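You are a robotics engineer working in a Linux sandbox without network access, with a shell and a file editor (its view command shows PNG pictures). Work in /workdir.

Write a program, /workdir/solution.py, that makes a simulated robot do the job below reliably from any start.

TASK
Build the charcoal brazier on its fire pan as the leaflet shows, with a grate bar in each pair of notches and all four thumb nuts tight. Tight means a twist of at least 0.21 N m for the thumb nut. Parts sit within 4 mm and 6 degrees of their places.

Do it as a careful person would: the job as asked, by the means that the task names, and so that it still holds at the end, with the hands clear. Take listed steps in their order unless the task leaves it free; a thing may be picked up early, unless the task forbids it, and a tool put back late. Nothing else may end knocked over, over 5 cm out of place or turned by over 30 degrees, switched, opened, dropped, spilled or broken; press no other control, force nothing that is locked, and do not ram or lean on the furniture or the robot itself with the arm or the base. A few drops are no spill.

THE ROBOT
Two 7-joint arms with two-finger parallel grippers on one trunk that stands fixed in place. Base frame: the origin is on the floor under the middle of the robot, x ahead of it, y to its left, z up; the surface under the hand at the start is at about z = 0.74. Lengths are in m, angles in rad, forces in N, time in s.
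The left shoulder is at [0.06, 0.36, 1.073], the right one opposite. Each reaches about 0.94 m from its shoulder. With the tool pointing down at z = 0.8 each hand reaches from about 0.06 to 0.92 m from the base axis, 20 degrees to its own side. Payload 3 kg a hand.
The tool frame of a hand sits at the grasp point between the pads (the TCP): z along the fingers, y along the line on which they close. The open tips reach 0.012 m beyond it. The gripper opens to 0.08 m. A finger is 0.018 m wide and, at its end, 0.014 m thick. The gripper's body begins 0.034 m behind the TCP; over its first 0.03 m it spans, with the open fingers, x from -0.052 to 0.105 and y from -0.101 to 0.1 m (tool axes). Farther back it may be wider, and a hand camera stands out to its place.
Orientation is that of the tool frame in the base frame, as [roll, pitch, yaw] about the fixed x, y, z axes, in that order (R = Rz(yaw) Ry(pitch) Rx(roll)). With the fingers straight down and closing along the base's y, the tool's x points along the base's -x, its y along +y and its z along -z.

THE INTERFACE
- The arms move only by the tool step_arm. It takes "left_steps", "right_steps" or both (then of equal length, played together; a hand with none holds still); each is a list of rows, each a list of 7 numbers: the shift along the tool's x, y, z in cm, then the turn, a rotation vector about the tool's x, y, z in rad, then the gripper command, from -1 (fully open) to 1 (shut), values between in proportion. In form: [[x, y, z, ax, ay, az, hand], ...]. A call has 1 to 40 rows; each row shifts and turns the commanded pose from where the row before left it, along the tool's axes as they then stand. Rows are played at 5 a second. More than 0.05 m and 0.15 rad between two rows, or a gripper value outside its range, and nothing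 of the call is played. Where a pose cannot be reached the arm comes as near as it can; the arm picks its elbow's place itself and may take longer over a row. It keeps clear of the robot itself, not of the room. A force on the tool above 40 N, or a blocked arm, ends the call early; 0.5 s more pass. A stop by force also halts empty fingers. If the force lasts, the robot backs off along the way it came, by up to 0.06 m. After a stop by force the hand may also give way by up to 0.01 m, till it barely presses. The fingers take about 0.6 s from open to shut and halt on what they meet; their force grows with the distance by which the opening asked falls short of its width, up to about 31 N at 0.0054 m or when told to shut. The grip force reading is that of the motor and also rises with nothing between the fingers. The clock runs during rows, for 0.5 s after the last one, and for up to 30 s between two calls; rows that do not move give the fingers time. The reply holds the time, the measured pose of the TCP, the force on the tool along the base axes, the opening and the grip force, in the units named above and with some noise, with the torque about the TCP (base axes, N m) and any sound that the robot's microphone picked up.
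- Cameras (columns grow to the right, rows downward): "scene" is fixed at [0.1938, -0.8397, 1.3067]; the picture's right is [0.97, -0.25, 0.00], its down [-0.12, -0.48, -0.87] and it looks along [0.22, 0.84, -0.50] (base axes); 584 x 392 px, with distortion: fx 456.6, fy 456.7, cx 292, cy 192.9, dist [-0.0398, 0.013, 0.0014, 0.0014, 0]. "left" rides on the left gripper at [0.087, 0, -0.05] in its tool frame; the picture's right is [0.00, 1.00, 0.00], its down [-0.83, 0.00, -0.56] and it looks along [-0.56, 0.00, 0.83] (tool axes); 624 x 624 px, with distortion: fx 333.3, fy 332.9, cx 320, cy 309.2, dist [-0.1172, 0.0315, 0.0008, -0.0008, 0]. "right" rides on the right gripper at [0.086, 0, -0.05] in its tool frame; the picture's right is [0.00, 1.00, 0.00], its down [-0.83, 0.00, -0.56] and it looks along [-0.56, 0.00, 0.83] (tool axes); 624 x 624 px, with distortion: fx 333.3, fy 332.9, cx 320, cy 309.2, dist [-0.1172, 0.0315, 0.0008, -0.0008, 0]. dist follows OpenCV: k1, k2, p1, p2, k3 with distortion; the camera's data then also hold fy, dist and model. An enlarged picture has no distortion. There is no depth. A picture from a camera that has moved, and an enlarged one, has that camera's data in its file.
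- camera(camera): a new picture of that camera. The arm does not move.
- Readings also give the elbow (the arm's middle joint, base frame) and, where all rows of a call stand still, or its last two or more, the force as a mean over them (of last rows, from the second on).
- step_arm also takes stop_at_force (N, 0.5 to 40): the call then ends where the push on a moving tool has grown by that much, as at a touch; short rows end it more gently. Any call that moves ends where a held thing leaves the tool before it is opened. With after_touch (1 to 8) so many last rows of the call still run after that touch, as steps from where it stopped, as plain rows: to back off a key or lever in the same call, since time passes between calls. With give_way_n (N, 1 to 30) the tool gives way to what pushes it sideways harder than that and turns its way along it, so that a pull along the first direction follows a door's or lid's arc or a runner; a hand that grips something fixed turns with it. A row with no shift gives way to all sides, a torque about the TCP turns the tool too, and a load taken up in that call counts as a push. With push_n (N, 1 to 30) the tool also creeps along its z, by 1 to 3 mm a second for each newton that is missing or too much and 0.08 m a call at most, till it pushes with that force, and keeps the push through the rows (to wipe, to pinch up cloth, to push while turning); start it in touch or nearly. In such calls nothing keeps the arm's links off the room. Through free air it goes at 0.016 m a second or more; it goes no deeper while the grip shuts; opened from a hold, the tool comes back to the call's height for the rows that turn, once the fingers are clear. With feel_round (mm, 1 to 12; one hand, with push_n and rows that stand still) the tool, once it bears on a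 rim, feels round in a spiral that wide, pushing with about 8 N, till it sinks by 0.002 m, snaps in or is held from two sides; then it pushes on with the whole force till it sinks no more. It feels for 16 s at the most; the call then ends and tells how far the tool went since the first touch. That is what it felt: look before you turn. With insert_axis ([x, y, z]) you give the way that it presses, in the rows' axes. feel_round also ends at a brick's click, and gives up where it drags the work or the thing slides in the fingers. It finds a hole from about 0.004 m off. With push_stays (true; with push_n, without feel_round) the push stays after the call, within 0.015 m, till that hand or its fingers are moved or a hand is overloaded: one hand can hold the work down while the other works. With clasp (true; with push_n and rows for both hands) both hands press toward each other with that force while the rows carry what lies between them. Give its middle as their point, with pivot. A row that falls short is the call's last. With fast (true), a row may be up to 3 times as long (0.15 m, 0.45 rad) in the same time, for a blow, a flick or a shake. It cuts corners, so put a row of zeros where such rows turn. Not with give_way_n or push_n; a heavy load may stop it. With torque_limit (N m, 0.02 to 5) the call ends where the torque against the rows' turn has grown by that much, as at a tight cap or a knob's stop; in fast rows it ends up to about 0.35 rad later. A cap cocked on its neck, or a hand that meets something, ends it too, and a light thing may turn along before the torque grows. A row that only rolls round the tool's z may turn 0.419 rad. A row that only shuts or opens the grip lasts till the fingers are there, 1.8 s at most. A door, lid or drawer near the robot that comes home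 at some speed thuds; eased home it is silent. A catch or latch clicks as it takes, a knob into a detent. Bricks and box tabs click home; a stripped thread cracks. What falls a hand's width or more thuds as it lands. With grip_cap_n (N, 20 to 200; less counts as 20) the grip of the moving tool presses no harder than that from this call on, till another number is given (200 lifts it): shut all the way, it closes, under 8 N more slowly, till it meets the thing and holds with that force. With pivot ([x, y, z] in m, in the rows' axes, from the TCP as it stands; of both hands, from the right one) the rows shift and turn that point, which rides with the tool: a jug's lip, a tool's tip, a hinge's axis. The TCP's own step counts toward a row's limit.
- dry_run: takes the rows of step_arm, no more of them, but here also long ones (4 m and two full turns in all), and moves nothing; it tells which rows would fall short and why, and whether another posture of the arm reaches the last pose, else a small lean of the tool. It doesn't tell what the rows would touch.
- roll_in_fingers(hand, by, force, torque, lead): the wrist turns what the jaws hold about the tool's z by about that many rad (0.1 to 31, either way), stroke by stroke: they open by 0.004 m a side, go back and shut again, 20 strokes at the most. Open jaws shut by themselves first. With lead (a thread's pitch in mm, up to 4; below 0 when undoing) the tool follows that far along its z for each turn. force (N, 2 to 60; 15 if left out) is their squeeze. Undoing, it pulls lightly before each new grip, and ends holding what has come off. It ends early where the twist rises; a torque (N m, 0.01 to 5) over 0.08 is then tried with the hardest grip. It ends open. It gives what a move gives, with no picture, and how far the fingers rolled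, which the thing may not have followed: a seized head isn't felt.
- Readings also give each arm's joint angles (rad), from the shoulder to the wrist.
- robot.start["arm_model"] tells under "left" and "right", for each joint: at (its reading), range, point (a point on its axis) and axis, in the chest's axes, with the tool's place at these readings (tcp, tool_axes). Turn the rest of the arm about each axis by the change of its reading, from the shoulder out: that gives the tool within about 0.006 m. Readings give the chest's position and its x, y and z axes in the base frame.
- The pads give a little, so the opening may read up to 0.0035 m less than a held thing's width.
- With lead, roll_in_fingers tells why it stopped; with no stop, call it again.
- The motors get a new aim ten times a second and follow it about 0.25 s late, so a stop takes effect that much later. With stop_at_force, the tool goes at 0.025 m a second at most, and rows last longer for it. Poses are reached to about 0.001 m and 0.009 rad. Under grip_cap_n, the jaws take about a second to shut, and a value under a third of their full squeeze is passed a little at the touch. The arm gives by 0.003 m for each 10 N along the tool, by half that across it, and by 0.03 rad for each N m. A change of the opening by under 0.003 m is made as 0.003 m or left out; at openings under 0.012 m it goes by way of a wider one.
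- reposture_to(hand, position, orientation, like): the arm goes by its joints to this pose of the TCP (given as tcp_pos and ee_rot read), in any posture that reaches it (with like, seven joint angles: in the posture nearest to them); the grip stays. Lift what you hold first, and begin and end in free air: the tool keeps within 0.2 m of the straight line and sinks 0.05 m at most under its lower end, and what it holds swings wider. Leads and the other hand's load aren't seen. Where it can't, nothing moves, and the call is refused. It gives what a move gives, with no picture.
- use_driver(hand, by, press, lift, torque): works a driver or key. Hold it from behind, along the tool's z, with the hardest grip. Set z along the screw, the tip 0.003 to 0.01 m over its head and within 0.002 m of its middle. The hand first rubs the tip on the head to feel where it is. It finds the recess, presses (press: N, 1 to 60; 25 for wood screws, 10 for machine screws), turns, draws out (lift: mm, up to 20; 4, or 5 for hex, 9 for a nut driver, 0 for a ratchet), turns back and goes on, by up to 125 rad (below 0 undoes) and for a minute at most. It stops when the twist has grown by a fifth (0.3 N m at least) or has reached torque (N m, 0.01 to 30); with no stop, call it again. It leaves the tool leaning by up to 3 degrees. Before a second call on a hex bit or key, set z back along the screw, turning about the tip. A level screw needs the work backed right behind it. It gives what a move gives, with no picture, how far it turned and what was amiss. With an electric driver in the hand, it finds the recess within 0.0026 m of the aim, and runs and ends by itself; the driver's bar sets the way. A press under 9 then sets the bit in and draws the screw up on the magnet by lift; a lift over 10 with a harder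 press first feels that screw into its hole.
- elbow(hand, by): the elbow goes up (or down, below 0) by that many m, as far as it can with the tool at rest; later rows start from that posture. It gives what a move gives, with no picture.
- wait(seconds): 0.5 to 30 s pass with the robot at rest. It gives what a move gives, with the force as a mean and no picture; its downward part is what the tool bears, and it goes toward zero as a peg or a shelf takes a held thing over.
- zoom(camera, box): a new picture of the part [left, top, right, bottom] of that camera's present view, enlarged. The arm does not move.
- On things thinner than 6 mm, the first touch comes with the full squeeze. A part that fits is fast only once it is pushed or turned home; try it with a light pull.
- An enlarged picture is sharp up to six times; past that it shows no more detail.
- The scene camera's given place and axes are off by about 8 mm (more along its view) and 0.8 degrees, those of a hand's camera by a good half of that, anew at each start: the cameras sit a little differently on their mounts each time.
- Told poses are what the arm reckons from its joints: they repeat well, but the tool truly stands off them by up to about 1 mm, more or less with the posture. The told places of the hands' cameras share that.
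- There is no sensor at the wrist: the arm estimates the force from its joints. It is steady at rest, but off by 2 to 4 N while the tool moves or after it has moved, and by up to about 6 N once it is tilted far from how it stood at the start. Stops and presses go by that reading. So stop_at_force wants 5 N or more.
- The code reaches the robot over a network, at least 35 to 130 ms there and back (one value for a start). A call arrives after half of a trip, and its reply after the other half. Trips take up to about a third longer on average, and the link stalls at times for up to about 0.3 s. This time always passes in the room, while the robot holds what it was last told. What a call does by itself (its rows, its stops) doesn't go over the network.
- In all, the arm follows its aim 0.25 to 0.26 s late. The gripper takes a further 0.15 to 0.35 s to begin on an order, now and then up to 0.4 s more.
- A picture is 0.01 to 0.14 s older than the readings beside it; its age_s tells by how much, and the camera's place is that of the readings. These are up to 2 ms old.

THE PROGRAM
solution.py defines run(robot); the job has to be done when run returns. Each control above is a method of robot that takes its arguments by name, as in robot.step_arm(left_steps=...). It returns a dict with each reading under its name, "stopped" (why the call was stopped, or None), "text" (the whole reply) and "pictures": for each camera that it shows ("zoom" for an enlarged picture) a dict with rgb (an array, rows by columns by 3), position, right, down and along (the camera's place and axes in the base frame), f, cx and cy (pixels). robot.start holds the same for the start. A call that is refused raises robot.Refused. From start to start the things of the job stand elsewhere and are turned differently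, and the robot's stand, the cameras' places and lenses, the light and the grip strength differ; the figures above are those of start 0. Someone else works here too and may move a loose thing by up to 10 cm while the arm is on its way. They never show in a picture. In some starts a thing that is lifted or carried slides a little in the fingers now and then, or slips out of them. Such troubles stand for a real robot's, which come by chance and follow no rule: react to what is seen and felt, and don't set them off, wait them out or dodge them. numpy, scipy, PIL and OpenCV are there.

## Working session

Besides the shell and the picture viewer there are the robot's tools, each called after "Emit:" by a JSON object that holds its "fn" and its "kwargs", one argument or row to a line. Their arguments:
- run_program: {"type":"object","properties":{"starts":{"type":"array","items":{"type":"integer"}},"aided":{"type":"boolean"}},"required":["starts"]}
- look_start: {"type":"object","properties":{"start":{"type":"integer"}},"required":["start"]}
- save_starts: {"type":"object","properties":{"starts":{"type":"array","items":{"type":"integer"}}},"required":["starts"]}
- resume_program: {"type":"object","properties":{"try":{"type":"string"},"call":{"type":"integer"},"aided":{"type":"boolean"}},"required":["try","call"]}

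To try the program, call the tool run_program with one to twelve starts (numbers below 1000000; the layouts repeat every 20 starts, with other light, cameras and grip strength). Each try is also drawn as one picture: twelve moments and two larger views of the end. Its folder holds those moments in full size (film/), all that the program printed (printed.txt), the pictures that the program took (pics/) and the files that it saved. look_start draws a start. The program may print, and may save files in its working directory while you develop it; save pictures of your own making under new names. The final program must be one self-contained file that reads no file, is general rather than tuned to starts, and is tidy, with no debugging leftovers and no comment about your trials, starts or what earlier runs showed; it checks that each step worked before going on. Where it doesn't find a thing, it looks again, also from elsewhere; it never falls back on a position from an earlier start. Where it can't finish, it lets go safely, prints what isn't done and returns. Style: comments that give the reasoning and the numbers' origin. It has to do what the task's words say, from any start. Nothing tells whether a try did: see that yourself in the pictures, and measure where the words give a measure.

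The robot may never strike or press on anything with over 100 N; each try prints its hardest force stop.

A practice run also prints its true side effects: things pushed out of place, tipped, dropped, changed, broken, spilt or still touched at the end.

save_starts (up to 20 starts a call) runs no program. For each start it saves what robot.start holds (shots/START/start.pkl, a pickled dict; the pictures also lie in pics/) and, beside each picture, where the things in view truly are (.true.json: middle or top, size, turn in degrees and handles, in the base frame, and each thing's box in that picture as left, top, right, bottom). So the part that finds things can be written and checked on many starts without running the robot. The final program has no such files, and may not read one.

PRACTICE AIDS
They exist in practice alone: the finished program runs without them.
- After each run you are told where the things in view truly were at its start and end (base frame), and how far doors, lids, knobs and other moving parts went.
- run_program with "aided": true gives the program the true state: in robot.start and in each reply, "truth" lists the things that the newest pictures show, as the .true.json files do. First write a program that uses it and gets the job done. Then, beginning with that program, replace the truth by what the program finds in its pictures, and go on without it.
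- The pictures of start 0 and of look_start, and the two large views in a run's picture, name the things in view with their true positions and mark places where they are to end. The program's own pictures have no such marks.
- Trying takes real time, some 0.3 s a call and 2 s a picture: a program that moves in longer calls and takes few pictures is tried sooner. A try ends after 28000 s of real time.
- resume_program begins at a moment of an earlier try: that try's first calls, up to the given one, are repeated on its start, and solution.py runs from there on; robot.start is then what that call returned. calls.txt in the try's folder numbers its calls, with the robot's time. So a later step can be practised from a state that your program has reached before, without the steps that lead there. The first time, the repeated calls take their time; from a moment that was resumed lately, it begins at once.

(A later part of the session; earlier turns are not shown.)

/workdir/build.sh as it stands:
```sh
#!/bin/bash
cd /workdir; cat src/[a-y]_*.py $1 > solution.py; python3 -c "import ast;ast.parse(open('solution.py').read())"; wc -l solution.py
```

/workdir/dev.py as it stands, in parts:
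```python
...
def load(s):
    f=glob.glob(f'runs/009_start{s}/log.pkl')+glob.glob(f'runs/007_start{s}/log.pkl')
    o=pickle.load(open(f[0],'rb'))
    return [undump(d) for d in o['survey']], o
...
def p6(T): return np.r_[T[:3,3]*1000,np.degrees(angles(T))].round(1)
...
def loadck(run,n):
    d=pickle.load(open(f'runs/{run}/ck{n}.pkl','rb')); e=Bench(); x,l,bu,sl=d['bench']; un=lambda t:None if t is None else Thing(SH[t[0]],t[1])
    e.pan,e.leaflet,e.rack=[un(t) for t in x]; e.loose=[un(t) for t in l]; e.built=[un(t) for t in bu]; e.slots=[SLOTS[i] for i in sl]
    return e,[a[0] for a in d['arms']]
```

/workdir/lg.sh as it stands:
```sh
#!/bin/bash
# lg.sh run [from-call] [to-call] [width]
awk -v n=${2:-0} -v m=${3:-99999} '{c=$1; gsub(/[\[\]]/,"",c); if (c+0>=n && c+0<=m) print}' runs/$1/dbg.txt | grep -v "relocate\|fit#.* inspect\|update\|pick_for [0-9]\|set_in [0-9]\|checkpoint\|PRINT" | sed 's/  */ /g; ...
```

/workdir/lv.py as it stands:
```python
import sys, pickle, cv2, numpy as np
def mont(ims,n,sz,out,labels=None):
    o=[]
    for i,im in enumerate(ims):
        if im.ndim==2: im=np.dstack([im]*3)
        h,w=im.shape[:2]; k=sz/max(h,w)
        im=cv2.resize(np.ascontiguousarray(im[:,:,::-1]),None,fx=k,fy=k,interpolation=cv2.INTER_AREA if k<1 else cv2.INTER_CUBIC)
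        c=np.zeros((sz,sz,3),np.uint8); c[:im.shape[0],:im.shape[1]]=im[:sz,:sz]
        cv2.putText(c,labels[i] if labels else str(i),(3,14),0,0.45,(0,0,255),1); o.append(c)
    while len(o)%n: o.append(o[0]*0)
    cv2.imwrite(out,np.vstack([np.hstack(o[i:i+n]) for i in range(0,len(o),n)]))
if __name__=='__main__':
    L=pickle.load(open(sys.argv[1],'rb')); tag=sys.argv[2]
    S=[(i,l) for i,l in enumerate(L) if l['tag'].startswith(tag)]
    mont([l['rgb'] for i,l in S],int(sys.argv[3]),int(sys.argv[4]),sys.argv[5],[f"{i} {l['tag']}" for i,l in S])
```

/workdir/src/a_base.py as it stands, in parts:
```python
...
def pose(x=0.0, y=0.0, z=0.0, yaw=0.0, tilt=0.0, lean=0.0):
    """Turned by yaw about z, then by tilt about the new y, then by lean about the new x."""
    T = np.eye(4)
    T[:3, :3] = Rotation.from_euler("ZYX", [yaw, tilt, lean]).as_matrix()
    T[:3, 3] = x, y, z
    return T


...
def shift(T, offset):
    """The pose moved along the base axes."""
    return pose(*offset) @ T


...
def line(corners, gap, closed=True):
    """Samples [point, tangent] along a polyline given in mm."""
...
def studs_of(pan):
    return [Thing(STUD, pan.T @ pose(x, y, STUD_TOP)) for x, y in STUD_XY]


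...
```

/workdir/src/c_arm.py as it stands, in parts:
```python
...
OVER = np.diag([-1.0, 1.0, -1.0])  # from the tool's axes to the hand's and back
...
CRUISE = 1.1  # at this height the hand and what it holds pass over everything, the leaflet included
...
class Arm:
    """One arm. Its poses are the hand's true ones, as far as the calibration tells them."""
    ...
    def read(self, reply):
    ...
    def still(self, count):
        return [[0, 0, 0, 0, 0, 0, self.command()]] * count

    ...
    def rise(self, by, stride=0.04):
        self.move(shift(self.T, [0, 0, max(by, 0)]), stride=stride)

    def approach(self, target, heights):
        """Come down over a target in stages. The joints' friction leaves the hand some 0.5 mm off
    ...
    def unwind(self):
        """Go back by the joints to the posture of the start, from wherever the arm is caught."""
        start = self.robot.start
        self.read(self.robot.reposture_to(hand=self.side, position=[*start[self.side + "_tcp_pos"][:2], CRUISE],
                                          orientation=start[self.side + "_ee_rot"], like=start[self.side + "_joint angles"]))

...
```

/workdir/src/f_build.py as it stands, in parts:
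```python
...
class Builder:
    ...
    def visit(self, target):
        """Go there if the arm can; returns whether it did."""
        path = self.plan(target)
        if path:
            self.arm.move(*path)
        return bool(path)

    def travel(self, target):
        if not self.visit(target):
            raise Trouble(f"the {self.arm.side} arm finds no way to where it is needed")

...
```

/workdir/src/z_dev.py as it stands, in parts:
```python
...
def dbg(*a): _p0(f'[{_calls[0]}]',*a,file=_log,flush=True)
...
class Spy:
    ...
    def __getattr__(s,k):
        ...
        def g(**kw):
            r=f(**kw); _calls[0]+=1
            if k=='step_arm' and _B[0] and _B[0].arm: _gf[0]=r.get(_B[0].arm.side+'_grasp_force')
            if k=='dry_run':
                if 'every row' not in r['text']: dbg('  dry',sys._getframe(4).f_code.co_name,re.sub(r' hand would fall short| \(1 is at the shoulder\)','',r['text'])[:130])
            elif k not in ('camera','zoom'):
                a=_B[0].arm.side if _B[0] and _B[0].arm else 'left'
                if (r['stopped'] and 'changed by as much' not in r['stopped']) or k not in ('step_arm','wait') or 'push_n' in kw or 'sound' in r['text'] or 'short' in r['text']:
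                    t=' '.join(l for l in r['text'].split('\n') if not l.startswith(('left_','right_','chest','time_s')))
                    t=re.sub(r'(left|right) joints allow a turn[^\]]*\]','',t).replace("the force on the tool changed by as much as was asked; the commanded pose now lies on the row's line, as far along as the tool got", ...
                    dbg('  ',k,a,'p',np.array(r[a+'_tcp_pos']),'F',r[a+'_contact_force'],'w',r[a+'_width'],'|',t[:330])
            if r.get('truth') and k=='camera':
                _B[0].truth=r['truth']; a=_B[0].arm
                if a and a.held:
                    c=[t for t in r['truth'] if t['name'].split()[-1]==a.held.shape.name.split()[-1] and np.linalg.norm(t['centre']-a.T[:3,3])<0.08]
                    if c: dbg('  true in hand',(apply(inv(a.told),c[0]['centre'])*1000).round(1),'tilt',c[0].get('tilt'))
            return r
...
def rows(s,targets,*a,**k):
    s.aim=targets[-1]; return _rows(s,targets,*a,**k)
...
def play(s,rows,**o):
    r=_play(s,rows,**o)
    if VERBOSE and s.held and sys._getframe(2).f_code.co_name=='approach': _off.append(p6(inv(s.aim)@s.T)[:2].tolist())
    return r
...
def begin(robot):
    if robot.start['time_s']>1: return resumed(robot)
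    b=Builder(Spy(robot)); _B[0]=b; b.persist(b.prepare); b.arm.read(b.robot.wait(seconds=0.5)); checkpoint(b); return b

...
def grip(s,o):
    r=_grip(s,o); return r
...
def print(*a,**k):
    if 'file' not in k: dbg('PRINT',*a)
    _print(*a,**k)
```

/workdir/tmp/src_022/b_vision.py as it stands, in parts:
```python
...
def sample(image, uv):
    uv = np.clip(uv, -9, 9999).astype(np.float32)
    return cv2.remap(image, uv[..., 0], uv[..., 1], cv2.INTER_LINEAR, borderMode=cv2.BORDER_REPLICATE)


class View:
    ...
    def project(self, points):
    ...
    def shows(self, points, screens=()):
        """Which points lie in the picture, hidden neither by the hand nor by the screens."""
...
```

```bash
cd /workdir && N=$(grep "checkpoint 14" runs/026_start4/dbg.txt | tr -d '[]' | cut -d' ' -f1); ./lg.sh 026_start4 $N $((N+150)) 150 | grep -v "true in\|held\|measure_pan" | head -40; echo; grep "could not reach" -B6 runs/026_start4/dbg.txt | head -9| cut -c1-250; echo; N=$(grep "checkpoint 17" runs/026_start13/dbg.txt | tr -d '[]' | cut -d' ' -f1); awk -v n=$N '{c=$1; gsub(/[\[\]]/,"",c); if (c+0>=n && c+0<=n+60) print}' runs/026_start13/dbg.txt | cut -c1-150 | head -14; echo; grep "TROUBLE" -B4 -A9 runs/026_start14/dbg.txt | cut -c1-150
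```

```text
[1082] shunt False thumb nut [478.2 373.3 747. 0. 0. 0. ]
[1110] dry shunt right: row 7 (row 7: joint 4 at its end; short by 0.057 m and 0.0 rad; another posture of the arm reaches the last pose)
[1112] dry shunt right: row 8 (row 8: joint 4 at its end; short by 0.057 m and 0.0 rad; another posture of the arm reaches the last pose)
[1118] shunt False thumb nut [329.9 -232.3 747. 0. 0. 0. ]
[1124] shunt False thumb nut [568.5 69.4 747. 0. 0. 0. ]
[1138] shunt False thumb nut [555.5 16.5 747. 0. 0. 0. ]
[1138] pick_for TROUBLE no thumb nut was found that can be taken
[1183] inspect None
[1198] shunt False thumb nut [478.2 373. 747. 0. 0. 0. ]
[1199] dry shunt left: row 5 (row 5: the arm would meet the other arm; short by 0.035 m and 0.017 rad; another posture of the arm reaches the last 
[1201] dry shunt left: row 5 (row 5: the arm would meet the other arm; short by 0.035 m and 0.0 rad; another posture of the arm reaches the last po
[1203] dry shunt left: row 5 (row 5: the arm would meet the other arm; short by 0.033 m and 0.017 rad; another posture of the arm reaches the last 
[1206] dry shunt left: row 7 (row 7: the arm would meet the other arm; short by 0.015 m and 0.07 rad; another posture of the arm reaches the last p
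[1211] dry shunt left: row 5 (row 5: the arm would meet the other arm; short by 0.029 m and 0.087 rad; another posture of the arm reaches the last 
[1215] dry shunt left: row 5 (row 5: the arm would meet the other arm; short by 0.035 m and 0.052 rad; another posture of the arm reaches the last 
[1217] dry shunt left: row 5 (row 5: the arm would meet the other arm; short by 0.033 m and 0.052 rad; another posture of the arm reaches the last 

[179]   true in hand [ -0.2  -0.2 -40.9] tilt 1
[183] measure_pan [399.1 160.   -0. ] [0.69, 0.74, 0.71, 0.63] #17 0s
[186]   true in hand [ -0.6   0.1 -40.8] tilt 0
[187]   fit#18 held 0.84 [ -0.  -40.4] -> [ -0.7  -0.6 -40.1  -0.    0.3   0.5]
[187]   fit#19 held 0.84 [ -0.  -40.4] -> [ -0.7  -0.6 -40.1  -0.    0.4   0.5]
[193]    step_arm left p [0.3049 0.2744 0.9314] F [0.1, 0.3, -0.1] w 0.0257 | left hand out of reach, approached as far as the arm can: row 21 (row 21: the arm would meet the robot's body; short by 0.004 m and 0.0 rad) 
[193] lower TROUBLE the left arm could not reach where it was sent
[193] set_in TROUBLE the left arm could not reach where it was sent
[193] PRINT Setback: the left arm could not reach where it was sent.

[1170] checkpoint 17
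[1170] shunt False thumb nut [580.9 105.9 747.    0.    0.    0. ] 0s
[1170] pick_for TROUBLE no thumb nut was found that can be taken
[1170] PRINT Setback: no thumb nut was found that can be taken.
[1179] measure_pan [400.1   9.1  -0. ] [0.75, 0.81, 0.66, 0.72] #198 0s
[1205] update [('thumb n', 581, 105)] 3s
[1215]   fit#199 inspect thumb nut 0.19 [ 2.3 -2.1 -3.   0.   0.   0. ]
[1215]   fit#200 inspect thumb nut 0.07 [-0.1  0.4 -9.   0.   0.   0. ]
[1215] inspect None 1s
[1215] shunt False thumb nut [580.5 105.5 747.    0.    0.    0. ] 0s
[1215] pick_for TROUBLE no thumb nut was found that can be taken
[1215] PRINT Setback: no thumb nut was found that can be taken.
[1224] measure_pan [400.3   9.1  -0. ] [0.74, 0.81, 0.69, 0.7] #204 0s

[1096]   fit#183 inspect thumb nut 0.69 [ 0.3  0.7 -6.7  0.   0.   0. ]
[1096] inspect [0.3 0.7 1.3 0.  0.  0. ] 0s
[1097] checkpoint 17
[1097] shunt False thumb nut [ 475.  -166.6  747.     0.     0.     0. ] 0s
[1097] pick_for TROUBLE no thumb nut was found that can be taken
[1097] PRINT Setback: no thumb nut was found that can be taken.
[1106] measure_pan [399.6   9.9   0.2] [0.77, 0.94, 0.84, 0.67] #187 0s
[1132] update [('thumb n', 475, -167)] 3s
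[1142]   fit#188 inspect thumb nut 0.08 [ 2.3  2.5 -1.9 -0.   0.   0. ]
[1142]   fit#189 inspect thumb nut 0.22 [ 3.5  3.9 -8.  -0.   0.   0. ]
[1142] inspect None 1s
[1150]   fit#190 relocate thumb nut 0.83 [0.1 0.7 0.  0.  0.  0. ]
[1153]   fit#191 relocate thumb nut 0.89 [-0.3  0.1  0.   0.   0.   0. ]
[1157] take right thumb nut [ 474.8 -165.9    0. ] w 0.0273 g 21.8 F [-0.1  0.7 -1.9] q [ 0.   0.4  0.4  2.5  0.2  0.1 -1.4] 0s
```

```bash
cd /workdir && grep "roll_in\|holds_fast\|take .* nut" runs/022_start4/dbg.txt | sed 's/  */ /g; s/\[ /[/g' | cut -c1-330 | head -16; echo; grep "roll_in\|holds_fast\|take .* nut" runs/026_start6/dbg.txt | sed 's/  */ /g; s/\[ /[/g' | cut -c1-230 | head -22; cat > tmp/t4.py <<'E'
from dev import *
import os
for r in sorted(glob.glob('runs/02[26]_start*')):
    cks=sorted(int(f.split('ck')[-1][:-4]) for f in glob.glob(r+'/ck*.pkl'))
    e,_=loadck(r[5:],cks[0]); st=np.array([t.at for t in studs_of(e.pan)])
    print(r[5:],p6(e.pan.T)[[0,1,3]],np.hypot(st[:,0]-.06,st[:,1]-.36).min().round(3), np.hypot(st[:,0]-.06,st[:,1]+.36).min().round(3),'leaf',e.leaflet and p6(e.leaflet.T)[[0,1,3]])
E
./py tmp/t4.py | grep 026
```

```text
[986] take left thumb nut [329.3 -233.2 22.5] w 0.0275 g 40.2 F [0.9 0.5 0.1] q [-1. -1.4 1.9 1.7 1.4 1.2 0.9] 0s
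[1000] roll_in_fingers left p [0.3089 0.2728 0.883 ] F [0.8, -0.9, 0.7] w 0.043 | fingers rolled: 4.346 strokes: 9
[1001] roll_in_fingers left p [0.3068 0.2735 0.8814] F [1.0, -0.6, 0.9] w 0.044 | fingers rolled: 5.533 strokes: 9
[1002] roll_in_fingers left p [0.3067 0.274 0.88 ] F [3.0, 0.3, 0.9] w 0.0432 | fingers rolled: 6.632 strokes: 9
[1003] roll_in_fingers left p [0.3059 0.2735 0.8807] F [1.3, 0.7, 0.9] w 0.0428 | fingers rolled: 5.55 strokes: 8
[1004] roll_in_fingers left p [0.3071 0.2736 0.8801] F [1.6, 0.3, 0.1] w 0.043 | fingers rolled: 6.615 strokes: 9
[1005] roll_in_fingers left p [0.3069 0.2731 0.8806] F [1.5, 1.1, 1.6] w 0.0432 | fingers rolled: 5.568 strokes: 9
[1059] roll_in_fingers right p [0.3742 0.1909 1.0828] F [0.6, 0.1, -0.5] w 0.0 | fingers rolled: 0.0 strokes: 0 stopped: the jaws are shut, and hold nothing
[1074] holds_fast False 0s
[1075] roll_in_fingers right p [0.3746 0.1911 1.0832] F [0.0, -0.3, -1.7] w 0.0 | fingers rolled: 0.0 strokes: 0 stopped: the jaws are shut, and hold nothing
[1090] holds_fast False 0s
[1091] roll_in_fingers right p [0.3742 0.1911 1.0829] F [0.2, 1.3, -0.6] w 0.0005 | fingers rolled: 0.0 strokes: 0 stopped: the jaws are shut, and hold nothing
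[1106] holds_fast False 0s
[1107] roll_in_fingers right p [0.3753 0.1909 1.083 ] F [0.4, 0.1, -1.3] w 0.0005 | fingers rolled: 0.0 strokes: 0 stopped: the jaws are shut, and hold nothing
[1122] holds_fast False 0s
[1123] roll_in_fingers right p [0.3747 0.1911 1.0825] F [0.5, 0.2, -0.7] w 0.0 | fingers rolled: 0.0 strokes: 0 stopped: the jaws are shut, and hold nothing

[1160] take left thumb nut [633.7 224.7 -90. ] w 0.0277 g 22.8 F [0.3 4.9 -1.4] q [2.4 -1.1 -2.1 1.9 -1.2 1. -0.6] 0s
[1180] roll_in_fingers left p [0.3058 0.075 0.8804] F [0.5, 2.7, 3.3] w 0.0423 | fingers rolled: 19.199 strokes: 7
[1181] roll_in_fingers left p [0.3055 0.0752 0.8784] F [2.0, 4.0, 3.3] w 0.0423 | fingers rolled: 15.533 strokes: 6
[1182] roll_in_fingers left p [0.3052 0.0749 0.878 ] F [1.2, 1.4, 2.2] w 0.0423 | fingers rolled: 2.356 strokes: 3 stopped: the twist at the wrist rose to the torque asked for
[1187] holds_fast True 0s
[1209] take left thumb nut [530.4 161.7 -90. ] w 0.0278 g 22.8 F [1.7 2.8 0.6] q [1. 0.6 -0.5 2.3 0.7 0.4 -1.6] 0s
[1226] roll_in_fingers left p [0.4956 0.0746 0.8807] F [0.7, 2.7, 2.9] w 0.0433 | fingers rolled: 18.326 strokes: 7
[1227] roll_in_fingers left p [0.4954 0.075 0.8774] F [0.9, 1.8, 1.1] w 0.0423 | fingers rolled: 16.406 strokes: 6
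[1228] roll_in_fingers left p [0.4949 0.0755 0.8769] F [1.0, 2.3, 2.0] w 0.0423 | fingers rolled: 11.449 strokes: 8 stopped: the twist at the wrist rose to the torque asked for
[1232] holds_fast True 0s
[1256] take right thumb nut [331. -540.6 0. ] w 0.0275 g 23.1 F [-0.5 0.2 -2.5] q [-0.7 0.2 0.1 2.9 -0.4 0. -0.3] 0s
[1274] roll_in_fingers right p [0.4942 -0.1546 0.8779] F [0.0, 0.1, 0.1] w 0.0424 | fingers rolled: 17.977 strokes: 7
[1275] roll_in_fingers right p [0.4935 -0.1556 0.8742] F [-0.9, -1.4, -1.1] w 0.0424 | fingers rolled: 15.882 strokes: 6
[1276] roll_in_fingers right p [0.4937 -0.1551 0.8736] F [-1.6, 0.1, -0.3] w 0.0424 | fingers rolled: 4.084 strokes: 4 stopped: the twist at the wrist rose to the torque asked for
[1280] holds_fast True 0s
[1411] take right thumb nut [310. -365.4 0. ] w 0.0277 g 22.6 F [-0.4 0.8 -1.7] q [-1. 0.2 0.8 2.9 -0.4 0.4 0.3] 0s
[1431] take left thumb nut [369.1 180. -90. ] w 0.0278 g 22.6 F [0.1 2.4 0.1] q [0.5 0.2 0. 2.8 -0.2 0.1 -0.9] 0s
[1448] roll_in_fingers left p [0.3039 -0.1556 0.8806] F [1.3, 0.7, 1.4] w 0.0423 | stops so far: 1, the hardest at 40 N fingers rolled: 18.85 strokes: 7
[1449] roll_in_fingers left p [0.3037 -0.1552 0.8778] F [-0.2, 0.0, 3.9] w 0.0423 | stops so far: 1, the hardest at 40 N fingers rolled: 15.708 strokes: 6
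[1450] roll_in_fingers left p [0.3026 -0.1581 0.879 ] F [1.0, 1.0, 0.3] w 0.0426 | stops so far: 1, the hardest at 40 N fingers rolled: 9.425 strokes: 8
[1451] roll_in_fingers left p [0.3037 -0.1558 0.8803] F [2.2, 0.2, 1.8] w 0.0424 | stops so far: 1, the hardest at 40 N fingers rolled: 6.283 strokes: 4
[1456] holds_fast True 0s
026_start0 [399.7  59.3  -0.1] 0.307 0.39 leaf [711.4 168.    2.9]
026_start1 [450.7 110.5  -0.1] 0.325 0.462 leaf [794.7  96.5   0.5]
026_start11 [399.2  60.5  -0. ] 0.306 0.391 leaf [729.   69.5  -1.4]
026_start13 [400.7   9.5   0. ] 0.34 0.354 leaf [730.2   6.3   6.7]
026_start14 [399.7   9.   -0. ] 0.34 0.353 leaf [731.7  50.3  -6.9]
026_start3 [450.8  60.4  -0.1] 0.349 0.425 leaf [784.8  98.    4. ]
026_start4 [399.9 161.    0.1] 0.259 0.474 leaf [735.9 175.4   3.5]
026_start6 [401.5 -40.9  -0.2] 0.378 0.32 leaf [726.  -89.4   4. ]
```

```bash
cd /workdir && grep "checkpoint 14" runs/026_start4/dbg.txt; cat > src/z_exp.py <<'E'
def run(robot):
  try:
    b=begin(robot); L,R=b.arms
    def shot(n):
        cv2.imwrite(n+'.png',robot.camera(camera='scene')['pictures']['scene']['rgb'][:,:,::-1])
    def rep(a,T,like):
        t=T[:3,:3]@OVER
        r=a.read(b.robot.reposture_to(hand=a.side,position=T[:3,3].tolist(),orientation=Rotation.from_matrix(t).as_euler('xyz').tolist(),like=like))
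        dbg('rep',a.side,a.joints,p6(a.told),r[a.side+'_elbow'])
    dbg('at work',b.arm.side,L.joints,R.joints)
    b.arm.rise(CRUISE-b.arm.T[2,3])
    for a in sorted(b.arms,key=lambda a:a is not b.arm):
        rep(a,pose(0.23,a.sign*0.83,CRUISE,a.sign*1.2),[0.3,0,-1.5,2.1,0,1.0,0])
    shot('parked')
    Arm.crowds=lambda s,T:False
    b.arm=R; R.unwind(); dbg('unwound',R.joints)
    for x,y in ((0.305,0.275),(0.28,0.30)):
      for yaw in (np.pi/2,0,np.pi):
        T=pose(x,y,0.90,yaw); ok=b.visit(T); dbg('visit',x,y,yaw,ok,R.joints,R.force)
        if yaw==0: shot(f'near{x}')
    # touch
    for tilt in (0,0.3):
        R.asked=0.044
        b.travel(pose(0.27,-0.33,0.79,0,tilt))
        last=R.approach(pose(0.27,-0.33,0.7595,0,tilt),[0.02,0]); f0=R.force
        for z in np.arange(0.759,0.749,-0.0005):
            T=pose(0.27,-0.33,z,0,tilt); s=R.play(R.rows([T],0.01,start=last)+R.still(2)); last=T
            dbg('touch',tilt,round(z*1000,1),'told',p6(R.told)[2:],R.force-f0,s)
            if s or (R.force-f0)[2]>5: break
        dbg('grip',R.grip(0.02),R.force-f0,p6(R.told)[2]); dbg('grip',R.grip(0.044),R.force-f0,p6(R.told)[2])
        R.play(R.rows([shift(R.T,[0,0,0.03])],0.01)); dbg('rise',p6(R.told)[2])
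  except Exception: print(traceback.format_exc()[-700:])
E
./build.sh "src/z_dev.py src/z_exp.py"; N=$(grep "checkpoint 14" runs/026_start4/dbg.txt | tr -d '[]' | cut -d' ' -f1); echo "026_start4 $N" > resume.txt; cat resume.txt; sed -n "$((N-1)),$((N+1))p" runs/026_start4/calls.txt
```

```text
[1067] checkpoint 14
1701 solution.py
026_start4 1067
1066 1384.7 s zoom
1067 1387.0 s wait
1068 1387.4 s dry_run
```

Emit:
{"fn": "resume_program", "kwargs": {
  "try": "026_start4",
  "call": 1067,
  "aided": true
}}

```text
start 4: the program ran to its end; ended at 1427 s after 21 calls; force stops 0; side effects: none; picture: runs/027_start4/film.png
truly, at the start (base frame, m): grooved post middle [0.312, -0.047, 0.785], turned 172.0 degrees; grate bar middle [0.223, 0.329, 0.748], turned -86.0 degrees; grooved post middle [0.261, -0.038, 0.785], turned 156.0 degrees; grate bar middle [0.281, 0.478, 0.748], turned -88.0 degrees; grooved post middle [0.249, 0.04, 0.785], turned 54.0 degrees; grate bar middle [0.335, 0.468, 0.748], turned -88.0 degrees; grooved post middle [0.417, -0.268, 0.785], turned -62.0 degrees; grate bar middle [0.38, 0.438, 0.748], turned -87.0 degrees; vented wind plate middle [0.508, -0.132, 0.791], turned -114.0 degrees; notched side plate middle [0.426, -0.095, 0.791], turned -114.0 degrees; top rail middle [0.435, 0.573, 0.744], turned -88.0 degrees; vented wind plate middle [0.549, -0.151, 0.791], turned -114.0 degrees; notched side plate middle [0.467, -0.114, 0.791], turned -114.0 degrees; top rail middle [0.637, 0.548, 0.744], turned -22.0 degrees; thumb nut middle [0.479, 0.374, 0.747], turned -45.0 degrees; thumb nut middle [0.33, -0.233, 0.747], turned -57.0 degrees
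truly, at the end (base frame, m): grooved post middle [0.496, 0.045, 0.809], turned -90.0 degrees; grate bar middle [0.341, 0.16, 0.845], turned -90.0 degrees; grooved post middle [0.306, 0.044, 0.809], turned 179.0 degrees; grate bar middle [0.38, 0.159, 0.845], turned -90.0 degrees; grooved post middle [0.305, 0.274, 0.809], turned 90.0 degrees; grate bar middle [0.42, 0.16, 0.845], turned -90.0 degrees; grooved post middle [0.496, 0.275, 0.809], turned 2.0 degrees; grate bar middle [0.461, 0.16, 0.845], turned -90.0 degrees; vented wind plate middle [0.306, 0.159, 0.807], turned -90.0 degrees; notched side plate middle [0.401, 0.275, 0.807], turned 0.0 degrees; top rail middle [0.4, 0.275, 0.858], turned -180.0 degrees; vented wind plate middle [0.496, 0.16, 0.807], turned -90.0 degrees; notched side plate middle [0.401, 0.044, 0.807], turned 0.0 degrees; top rail middle [0.401, 0.045, 0.858], turned 0.0 degrees; thumb nut middle [0.479, 0.374, 0.747], turned -45.0 degrees; thumb nut middle [0.33, -0.233, 0.747], turned -57.0 degrees
Traceback (most recent call last):
  File "solution.py", line 1693, in run
    b.travel(pose(0.27,-0.33,0.79,0,tilt))
    ~~~~~~~~^^^^^^^^^^^^^^^^^^^^^^^^^^^^^^
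  File "solution.py", line 958, in travel
    raise Trouble(f"the {self.arm.side} arm finds no way to where it is needed")
<run_path>.Trouble: the right arm finds no way to where it is needed
```

```bash
cd /workdir; cut -c1-260 runs/027_start4/dbg.txt | head -30; python3 - <<'E'
import cv2,numpy as np,glob
fs=sorted(glob.glob('/workdir/runs/027_start4/*.png')); print(fs)
ims=[cv2.imread(f) for f in fs if 'film' not in f]
cv2.imwrite('/workdir/tmp/m.png',np.hstack(ims))
E
```

```text
[1067] at work left [-0.716 -0.901  0.946  2.719  0.752  1.178 -2.704] [-0.405  0.019 -0.668  1.976  0.014  1.154 -0.775]
[1069]    reposture_to left p [0.2302 0.8296 1.1001] F [0.9, -0.9, 2.0] w 0.08 | 
[1069] rep left [-0.005 -0.398 -1.105  2.164 -0.377  1.192  0.269] [ 230.2  829.6 1100.1   68.7    0.2   -0.2] [-0.0288, 0.433, 1.379]
[1070]    reposture_to left p [0.2301 0.8297 1.0999] F [0.9, -1.3, 0.6] w 0.08 | 
[1070] rep right [-0.009 -0.398 -1.103  2.166 -0.382  1.189  0.272] [ 229.8 -830.3 1099.8  -68.8    0.    -0. ] [-0.029, -0.4329, 1.3792]
[1071]    reposture_to right p [ 0.3286 -0.8499  1.0999] F [-0.2, 0.0, -0.4] w 0.08 | 
[1071] unwind 0s
[1071] unwound [-0.347  0.019 -0.726  1.974  0.014  1.157 -0.777]
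[1073] visit 0.305 0.275 1.5707963267948966 True [ 0.796  0.654  0.478  1.665 -0.365  0.908 -0.152] [0.5 0.1 0. ]
[1075] visit 0.305 0.275 0 True [ 1.026  0.609  0.204  1.663 -0.147  0.892  1.283] [ 0.3 -0.5 -0.7]
[1077] visit 0.305 0.275 3.141592653589793 True [ 0.599  0.745  0.731  1.651 -0.585  0.972 -1.602] [ 0.3 -0.4 -1.8]
[1079] visit 0.28 0.3 1.5707963267948966 True [ 0.876  0.702  0.459  1.576 -0.358  0.958 -0.122] [ 0.5  0.7 -1.5]
[1081] visit 0.28 0.3 0 True [ 1.089  0.646  0.192  1.6   -0.15   0.906  1.337] [-0.3  0.8 -1.8]
[1083] visit 0.28 0.3 3.141592653589793 True [ 0.672  0.791  0.73   1.574 -0.6    1.005 -1.562] [ 0.9  0.9 -1.3]
[1084]   dry travel right: row 5, 6 (row 5: joint 2, 4 at its end; short by 0.097 m and 0.489 rad; another posture of the arm reaches the last pose)
[1085]   dry travel right: row 7, 8 (row 7: joint 4 at its end; short by 0.044 m and 0.122 rad; another posture of the arm reaches the last pose)
[1085] PRINT Traceback (most recent call last):
  File "solution.py", line 1693, in run
    b.travel(pose(0.27,-0.33,0.79,0,tilt))
    ~~~~~~~~^^^^^^^^^^^^^^^^^^^^^^^^^^^^^^
  File "solution.py", line 958, in travel
    raise Trouble(f"the {self.arm.side} arm finds no way to where it is needed")
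<run_path>.Trouble: the right arm finds no way to where it is needed

['/workdir/runs/027_start4/film.png', '/workdir/runs/027_start4/near0.28.png', '/workdir/runs/027_start4/near0.305.png', '/workdir/runs/027_start4/parked.png']
```

View /workdir/tmp/m.png

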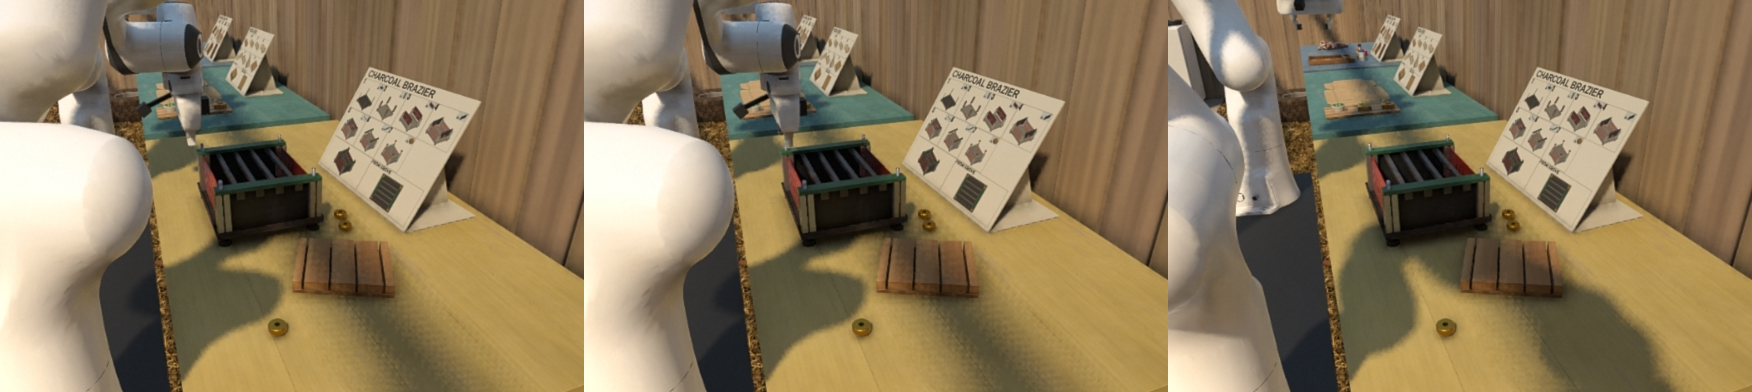

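```bash
cd /workdir && sed -i "s/or 'short' in r\['text'\]:/or 'short' in r['text'] or 'leant' in r['text'] or 'heard' in r['text']:/" src/z_dev.py && cat > src/z_exp.py <<'E'
def run(robot):
  try:
    b=begin(robot); L,R=b.arms
    def shot(n):
        cv2.imwrite(n+'.png',robot.camera(camera='scene')['pictures']['scene']['rgb'][:,:,::-1])
    def rep(a,T,like):
        t=T[:3,:3]@OVER
        r=a.read(b.robot.reposture_to(hand=a.side,position=T[:3,3].tolist(),orientation=Rotation.from_matrix(t).as_euler('xyz').tolist(),like=like))
        dbg('rep',a.side,a.joints,p6(a.told),r[a.side+'_elbow'])
    park=lambda a: rep(a,pose(0.23,a.sign*0.83,CRUISE,a.sign*1.2),[0,-0.4,-1.1,2.16,-0.38,1.19,0.27])
    ready=lambda a: rep(a,pose(0.5,a.sign*0.25,CRUISE),[0.25,0,0,2.1,0,1.0,0.25])
    b.arm.rise(CRUISE-b.arm.T[2,3])
    for a in sorted(b.arms,key=lambda a:a is not b.arm): park(a)
    Arm.crowds=lambda s,T:False
    b.arm=L; ready(L)
    for x,y in ((0.305,-0.275),(0.305,-0.34),(0.28,-0.30)):
      for yaw in (-np.pi/2,0,np.pi):
        T=pose(x,y,0.885,yaw)
        try: ok=b.visit(T)
        except Trouble as e: ok=str(e)
        dbg('visit',x,y,yaw,ok,L.joints,L.force)
        if yaw==0: shot(f'near{y}')
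    L.rise(CRUISE-L.T[2,3]); park(L); b.arm=R; ready(R)
    for tilt,x in ((0,0.36),(0.3,0.28)):
        R.asked=0.044
        b.travel(pose(x,-0.36,0.79,0,tilt))
        last=R.approach(pose(x,-0.36,0.7595,0,tilt),[0.02,0]); f0=R.force
        for z in np.arange(0.759,0.749,-0.0005):
            T=pose(x,-0.36,z,0,tilt); s=R.play(R.rows([T],0.01,start=last)+R.still(2)); last=T
            dbg('touch',tilt,round(z*1000,1),'told',p6(R.told)[2:],R.force-f0,s)
            if s or (R.force-f0)[2]>5: break
        dbg('grip',R.grip(0.02),R.force-f0,p6(R.told)[2]); dbg('grip',R.grip(0.044),R.force-f0,p6(R.told)[2])
        R.play(R.rows([shift(R.T,[0,0,0.03])],0.01)); dbg('rise',p6(R.told)[2])
  except Exception: print(traceback.format_exc()[-700:])
E
./build.sh "src/z_dev.py src/z_exp.py"
```

```text
1703 solution.py
```

Emit:
{"fn": "resume_program", "kwargs": {
  "try": "026_start4",
  "call": 1067,
  "aided": true
}}

```text
start 4: the program ran to its end; ended at 1500 s after 69 calls; force stops 2, the hardest at 53 N; side effects: none; picture: runs/028_start4/film.png
truly, at the start (base frame, m): grooved post middle [0.312, -0.047, 0.785], turned 172.0 degrees; grate bar middle [0.223, 0.329, 0.748], turned -86.0 degrees; grooved post middle [0.261, -0.038, 0.785], turned 156.0 degrees; grate bar middle [0.281, 0.478, 0.748], turned -88.0 degrees; grooved post middle [0.249, 0.04, 0.785], turned 54.0 degrees; grate bar middle [0.335, 0.468, 0.748], turned -88.0 degrees; grooved post middle [0.417, -0.268, 0.785], turned -62.0 degrees; grate bar middle [0.38, 0.438, 0.748], turned -87.0 degrees; vented wind plate middle [0.508, -0.132, 0.791], turned -114.0 degrees; notched side plate middle [0.426, -0.095, 0.791], turned -114.0 degrees; top rail middle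 [0.435, 0.573, 0.744], turned -88.0 degrees; vented wind plate middle [0.549, -0.151, 0.791], turned -114.0 degrees; notched side plate middle [0.467, -0.114, 0.791], turned -114.0 degrees; top rail middle [0.637, 0.548, 0.744], turned -22.0 degrees; thumb nut middle [0.479, 0.374, 0.747], turned -45.0 degrees; thumb nut middle [0.33, -0.233, 0.747], turned -57.0 degrees
truly, at the end (base frame, m): grooved post middle [0.496, 0.045, 0.809], turned -90.0 degrees; grate bar middle [0.341, 0.16, 0.845], turned -90.0 degrees; grooved post middle [0.306, 0.044, 0.809], turned 179.0 degrees; grate bar middle [0.38, 0.159, 0.845], turned -90.0 degrees; grooved post middle [0.305, 0.274, 0.809], turned 90.0 degrees; grate bar middle [0.42, 0.16, 0.845], turned -90.0 degrees; grooved post middle [0.496, 0.275, 0.809], turned 2.0 degrees; grate bar middle [0.461, 0.16, 0.845], turned -90.0 degrees; vented wind plate middle [0.306, 0.159, 0.807], turned -90.0 degrees; notched side plate middle [0.401, 0.275, 0.807], turned 0.0 degrees; top rail middle [0.4, 0.275, 0.858], turned -180.0 degrees; vented wind plate middle [0.496, 0.16, 0.807], turned -90.0 degrees; notched side plate middle [0.401, 0.044, 0.807], turned 0.0 degrees; top rail middle [0.401, 0.045, 0.858], turned 0.0 degrees; thumb nut middle [0.479, 0.374, 0.747], turned -45.0 degrees; thumb nut middle [0.33, -0.233, 0.747], turned -57.0 degrees
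```

```bash
cd /workdir && cut -c1-200 runs/028_start4/dbg.txt | sed 's/  */ /g' | grep -v reposture_to | head -70
```

```text
[1069] rep left [-0.009 -0.393 -1.103 2.164 -0.379 1.192 0.269] [ 229.6 830. 1099.6 68.8 0.2 0.1] [-0.0268, 0.433, 1.379]
[1070] rep right [-0.009 -0.398 -1.103 2.166 -0.382 1.189 0.272] [ 229.8 -830.1 1099.6 -68.8 0. 0. ] [-0.0289, -0.4331, 1.3791]
[1071] rep left [ 0.239 -0.304 0.005 2.325 0. 1.122 0.243] [ 499.9 250.1 1099.6 -0.1 0. 0.1] [0.044, 0.363, 1.3992]
[1073] visit 0.305 -0.275 -1.5707963267948966 True [ 0.843 0.663 0.419 1.665 -0.333 0.885 -0.171] [-0.3 -0.7 0. ]
[1075] visit 0.305 -0.275 0 True [ 1.07 0.618 0.154 1.679 -0.119 0.85 1.274] [1.4 0.5 0.2]
[1077] visit 0.305 -0.275 3.141592653589793 True [ 0.634 0.75 0.684 1.649 -0.564 0.948 -1.621] [2.4 1.4 2.2]
[1079] visit 0.305 -0.34 -1.5707963267948966 True [ 0.955 0.853 0.391 1.323 -0.342 1.03 -0.168] [ 0.9 0.5 -0.1]
[1081] visit 0.305 -0.34 0 True [ 1.14 0.808 0.127 1.344 -0.108 0.991 1.288] [ 0.5 -0.2 0.6]
[1083] visit 0.305 -0.34 3.141592653589793 True [ 0.801 0.925 0.63 1.306 -0.562 1.086 -1.646] [ 2.2 -0.9 0.6]
[1085] visit 0.28 -0.3 -1.5707963267948966 True [ 0.923 0.7 0.396 1.592 -0.326 0.916 -0.134] [2.2 1.3 0.1]
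[1087] visit 0.28 -0.3 0 True [ 1.136 0.665 0.133 1.6 -0.101 0.88 1.307] [ 1.9 -1.8 0.9]
[1089] visit 0.28 -0.3 3.141592653589793 True [ 0.717 0.787 0.663 1.576 -0.56 0.972 -1.588] [ 2. 0.6 -0.6]
[1091] rep left [-0.005 -0.398 -1.103 2.164 -0.384 1.194 0.274] [ 230. 829.7 1100.1 68.8 0.2 0.1] [-0.029, 0.433, 1.379]
[1092] rep right [ 0.237 -0.304 0.009 2.323 0.002 1.122 0.246] [ 500.2 -249.8 1099.7 -0.1 0. -0.1] [0.045, -0.363, 1.399]
[1097] touch 0 759.0 told [757.9 -0.1 0.1 0. ] [ 0.1 -0.1 -0.4] None
[1098] touch 0 758.5 told [756.8 -0.1 0.1 0. ] [-0.4 -0.4 -0.1] None
[1099] touch 0 758.0 told [756.8 -0.1 0.1 0. ] [-0.2 -0.4 -0.3] None
[1100] touch 0 757.5 told [756. -0.1 0.1 0. ] [-0.4 -0.6 -0.1] None
[1101] touch 0 757.0 told [756. -0.1 0.1 0. ] [-0.4 -0.4 -0.1] None
[1102] touch 0 756.5 told [754.8 -0.1 0.1 0. ] [-0.2 -0.9 0. ] None
[1103] touch 0 756.0 told [754.8 -0.1 0.1 0. ] [-0.1 -1.1 0. ] None
[1104] touch 0 755.5 told [753.7 -0.1 0.1 0. ] [-0.4 -0.9 0. ] None
[1105] touch 0 755.0 told [753.7 -0.1 0.1 0. ] [-0.4 -1.1 -0.2] None
[1106] touch 0 754.5 told [752.8 -0.1 0.1 0. ] [-0.3 -0.7 0. ] None
[1107] touch 0 754.0 told [752.8 -0.1 0.1 0. ] [-0.2 -0.7 -0.1] None
[1108] touch 0 753.5 told [752.1 -0.1 0.1 0. ] [-1. -0.7 0.9] None
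[1109] touch 0 753.0 told [752.1 -0.1 0.1 0. ] [-0.7 -0.9 1. ] None
[1110] touch 0 752.5 told [752.1 -0.1 0. 0. ] [-0.9 -0.9 2.9] None
[1111] touch 0 752.0 told [752.1 -0.1 0. 0. ] [-1.5 -0.6 6.2] None
[1112] step_arm right p [ 0.3595 -0.3592 0.7524] F [0.0, -0.1, -1.5] w 0.026 | stops so far: 1, the hardest at 53 N stopped in row 1 (right hand): the force on the tool passed its limit at 53 N (
[1112] grip stopped in row 1 (right hand): the force on the tool passed its limit at 53 N (the readings are from after the stop) [-0.7 -0.1 -1.2] 752.4
[1113] grip None [-0.2 -0.2 -1.4] 752.1
[1114] rise 782.3
[1119] touch 0.3 759.0 told [758.4 0.2 17.4 -0.3] [ 0. 0.1 -0.3] None
[1120] touch 0.3 758.5 told [757.5 0.2 17.4 -0.3] [0.2 0.3 0. ] None
[1121] touch 0.3 758.0 told [757.5 0.2 17.4 -0.3] [ 0.4 0.2 -0.1] None
[1122] touch 0.3 757.5 told [756.6 0.2 17.4 -0.3] [0. 0.3 0.2] None
[1123] touch 0.3 757.0 told [756.6 0.2 17.4 -0.3] [0.2 0.2 0.2] None
[1124] touch 0.3 756.5 told [755.5 0.2 17.4 -0.3] [0. 0.6 0.3] None
[1125] touch 0.3 756.0 told [755.5 0.2 17.4 -0.3] [-0.2 0.6 0.3] None
[1126] touch 0.3 755.5 told [754.5 0.2 17.4 -0.3] [0.1 1. 0.8] None
[1127] touch 0.3 755.0 told [754.5 0.2 17.4 -0.3] [0.2 0.7 0.9] None
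[1128] touch 0.3 754.5 told [754.4 0.3 17.4 -0.1] [-0.4 0.6 4. ] None
[1129] touch 0.3 754.0 told [754.4 0.3 17.4 -0.1] [-0.3 0.7 3.9] None
[1130] touch 0.3 753.5 told [754.4 0.2 17.2 -0.1] [ 1.5 -0.2 7.2] None
[1131] step_arm right p [ 0.2791 -0.3604 0.755 ] F [-0.2, 1.1, -1.2] w 0.0238 | stops so far: 2, the hardest at 53 N stopped in row 1 (right hand): the force on the tool passed its limit at 41 N 
[1131] grip stopped in row 1 (right hand): the force on the tool passed its limit at 41 N (the readings are from after the stop) [-0.4 0.5 -0.5] 755.0
[1132] grip None [-0.3 0.5 -0.4] 754.6
[1133] rise 784.2
```

```bash
cd /workdir && python3 tmp/st.py 026 rail | cut -c1-150; grep -h "no longer where" runs/0[12]*/printed.txt | sort | uniq -c; awk '{c=$1; gsub(/[\[\]]/,"",c); if (c+0>=739 && c+0<=800) print}' runs/026_start0/dbg.txt | cut -c1-125 | sed 's/row [0-9, ]* (row [0-9]*: //' | head -30; grep "rake" runs/026_start*/dbg.txt | grep -v dry | cut -c1-110 | awk '/True/' | head
```

```text
rail
11l true [13.9, 0.6, -13.4] prior-x +0.3 | n 0.73 x+1.0 y+0.9 z-3.6 p+2.2 | w 0.80 x+0.9 z-3.9 p+2.6 | p 0 10.2 l 2.1
11l true [13.7, -0.5, -14.4] prior-x +0.2 | n 0.53 x-0.4 y-0.6 z-4.5 p+2.6 | w 0.80 x-0.8 z-4.5 p+3.2 | p TROUBLE the top rail slipped out of th
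13l true [14.4, 0.2, -8.7] prior-x -0.1 | n 0.83 x-0.6 y-0.9 z+0.2 p-0.1 | w 0.83 x-0.6 z+0.2 p-0.0 | p 0 10.8 l 0.0
13l true [14.7, -0.1, -9.9] prior-x -0.5 | n 0.77 x+1.4 y-0.1 z+0.3 p+0.0 | w 0.77 x+1.4 z+0.3 p+0.0 | p 0 10.7 l 7.8 l 7.8
13l true [14.1, -0.4, -9.7] prior-x +1.5 | n 0.71 x-0.1 y-0.0 z+0.4 p-0.0 | w 0.75 x-0.5 z+0.4 p-0.0 | p 0 10.8 l -0.1
14l true [13.8, 0.2, -9.7] prior-x +0.2 | n 0.64 x-1.0 y+0.5 z+0.4 p-0.6 | w 0.64 x-1.0 z+0.4 p-0.7 | p 0 10.7 l 0.4
14l true [13.8, 0.4, -10.2] prior-x +0.7 | n 0.69 x-0.3 y-0.9 z+0.0 p-0.1 | w 0.69 x-0.3 z-0.1 p-0.1 | p 0 10.5 l -0.2
 3l true [14.5, -0.2, -11.0] prior-x -0.6 | n 0.91 x+1.3 y-1.1 z-0.3 p-0.4 | w 0.91 x+1.3 z-0.3 p-0.4 | p 0 10.4 l -0.1
 3l true [14.0, 0.0, -10.6] prior-x -0.2 | n 0.75 x+0.6 y+0.5 z-0.8 p+0.3 | w 0.75 x+0.6 z-0.8 p+0.3 | p 0 10.8 l 0.2
 4l true [14.3, -0.2, -11.2] prior-x -0.5 | n 0.91 x-0.1 y+0.4 z-0.6 p-0.1 | w 0.91 x-0.1 z-0.6 p-0.1 | p 0 10.7 l -0.0
 4l true [14.3, -0.2, -10.0] prior-x -0.5 | n 0.83 x-0.3 y+0.3 z-1.2 p+0.2 | w 0.84 x-0.3 z-1.2 p+0.2 | p 0 10.7 l 0.3
 6r true [14.3, 0.3, -7.2] prior-x -0.7 | n 0.67 x+1.1 y-0.1 z-0.3 p+0.2 | w 0.69 x+1.1 z-0.4 p+0.2 | p 0 10.6 l -0.1
 6l true [14.8, 0.4, -9.7] prior-x -0.2 | n 0.80 x+1.3 y+0.9 z+0.2 p-0.1 | w 0.80 x+1.3 z+0.2 p-0.0 | p 0 10.8 l -0.6
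      3 Setback: the grate bar is no longer where it was.
      1 TROUBLE the fire pan is no longer where it was
      2 TROUBLE the grate bar is no longer where it was
     12 Trying again, as the fire pan is no longer where it was.
[739]   fit#106 inspect grate bar 0.07 [ 0.5 -2.2  2.7 -0.4  0.   0. ]
[739]   fit#107 inspect grate bar 0.08 [ -8.7  -5.1 -14.   -1.3   2.1  -0. ]
[739] inspect None 2s
[739] shunt False grate bar [392.3 362.  748.   90.9   0.    0. ] 0s
[740]   dry shunt left: joint 2, 4 at its end; short by 0.047 m and 0.454 rad; another posture of the arm re
[741]   dry shunt left: joint 2, 4 at its end; short by 0.032 m and 0.227 rad; another posture of the arm re
[742]   dry shunt left: joint 2, 4 at its end; short by 0.05 m and 0.087 rad; another posture of the arm rea
[743]   dry shunt left: joint 2, 4 at its end; short by 0.033 m and 0.087 rad; another posture of the arm re
[744]   dry shunt left: joint 2, 4 at its end; short by 0.136 m and 0.0 rad; another posture of the arm reaches
[745]   dry shunt left: joint 2, 4 at its end; short by 0.136 m and 0.0 rad; another posture of the arm reach
[746]   dry shunt left: joint 4 at its end; short by 0.06 m and 0.122 rad; another posture of the arm reache
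[747]   dry shunt left: joint 2, 4 at its end; short by 0.033 m and 0.087 rad; another posture of the arm re
[748]   dry shunt left: joint 2, 4 at its end; short by 0.025 m and 0.052 rad; another posture of the arm re
[749]   dry shunt left: joint 2, 4 at its end; short by 0.017 m and 0.052 rad; another posture of the arm re
[754]   fit#108 relocate grate bar 0.80 [ 0.5 -0.9  0.   0.   0.   0. ]
[756]   fit#109 relocate grate bar 0.87 [ 0.4  0.1  0.  -0.1  0.   0. ]
[760] take left grate bar [291.3 396.4  86.2] w 0.0097 g 31.2 F [-1.3 -0.5 -1.6] q [-1.8 -1.1  1.8  2.9  1.6  1.6 -0. ] 0s
[764] lower 1.2 [] [-0.4  0.6  1.2 -0.1  0.3  0.1] [-0.5 -1.3  0.2] 0s
[766] set_down [550. 510. 748.   0.   0.   0.] 0s
[766] shunt True grate bar [291.3 396.4 748.   86.2   0.    0. ] 2s
[767] pick_for 2s
[770]   fit#110 relocate grate bar 0.81 [-0.2 -0.7  0.  -0.4  0.   0. ]
[772]   fit#111 relocate grate bar 0.56 [0.4 0.2 0.  0.1 0.  0. ]
[776] take left grate bar [550.3 509.6  -0.3] w 0.0097 g 31.0 F [-1.4 -0.9 -1.4] q [-2.3 -0.8  2.1  2.3  1.2  0.7 -1.1] 0s
[779]   true in hand [34.5  0.2 -5.8] tilt 0
[783] measure_pan [399.6  59.2   0. ] [0.71, 0.75, 0.73, 0.63] #115 0s
[786]   true in hand [34.2  0.1 -6. ] tilt 0
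[788]   fit#116 held 0.77 [34.1 -5.8] -> [35.   0.3 -7.9  0.   0.8 -0. ]
[788]   fit#117 held 0.80 [34.1 -5.8] -> [34.9  0.3 -9.5  0.   1.8  0. ]
runs/026_start4/dbg.txt:[856] rake True [222.8 328.5 748.   94.4   0.    0. ] 13s
runs/026_start4/dbg.txt:[894] rake True [241.  329.4 748.   86.4   0.    0. ] 12s
```

```bash
cd /workdir && cat > tmp/t5.py <<'E'
from dev import *
ims=[]
for s,pan in ((4,(.4,.16)),(6,(.4,-.04)),(1,(.45,.11))):
    V,o=load(s)
    ys,xs=np.arange(0.85,-0.85,-0.002)+pan[1],np.arange(0.55,-0.35,-0.002)+pan[0]
    P=np.dstack(np.meshgrid(xs,ys,indexing='ij')+(np.full((len(xs),len(ys)),.74),))
    acc=np.zeros(P.shape); W=np.zeros(P.shape[:2])
    for v in V:
        r=P-v.eye; w=v.shows(P)*(r[...,2]/np.linalg.norm(r,axis=2))**8*((P-v.eye)@v.T[:3,2]>0.05)
        im=sample(v.rgb,v.project(P)); m=w>W; acc[m]=im[m]; W[m]=w[m]
    im=((acc/255)**.7*255).astype(np.uint8).copy()
    for k in range(-8,9): cv2.line(im,(int(425-k*50),0),(int(425-k*50),8),(255,0,0),1); cv2.putText(im,str(k),(int(425-k*50),20),0,0.4,(255,0,0))
    for k in range(-3,6): cv2.putText(im,'-'+str(k),(0,int(275-k*50)+4),0,0.4,(255,0,0))
    ims.append(im)
cv2.imwrite('tmp/m.png',np.vstack(ims)[:,:,::-1])
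E
./py tmp/t5.py
```

```text
(no output)
```

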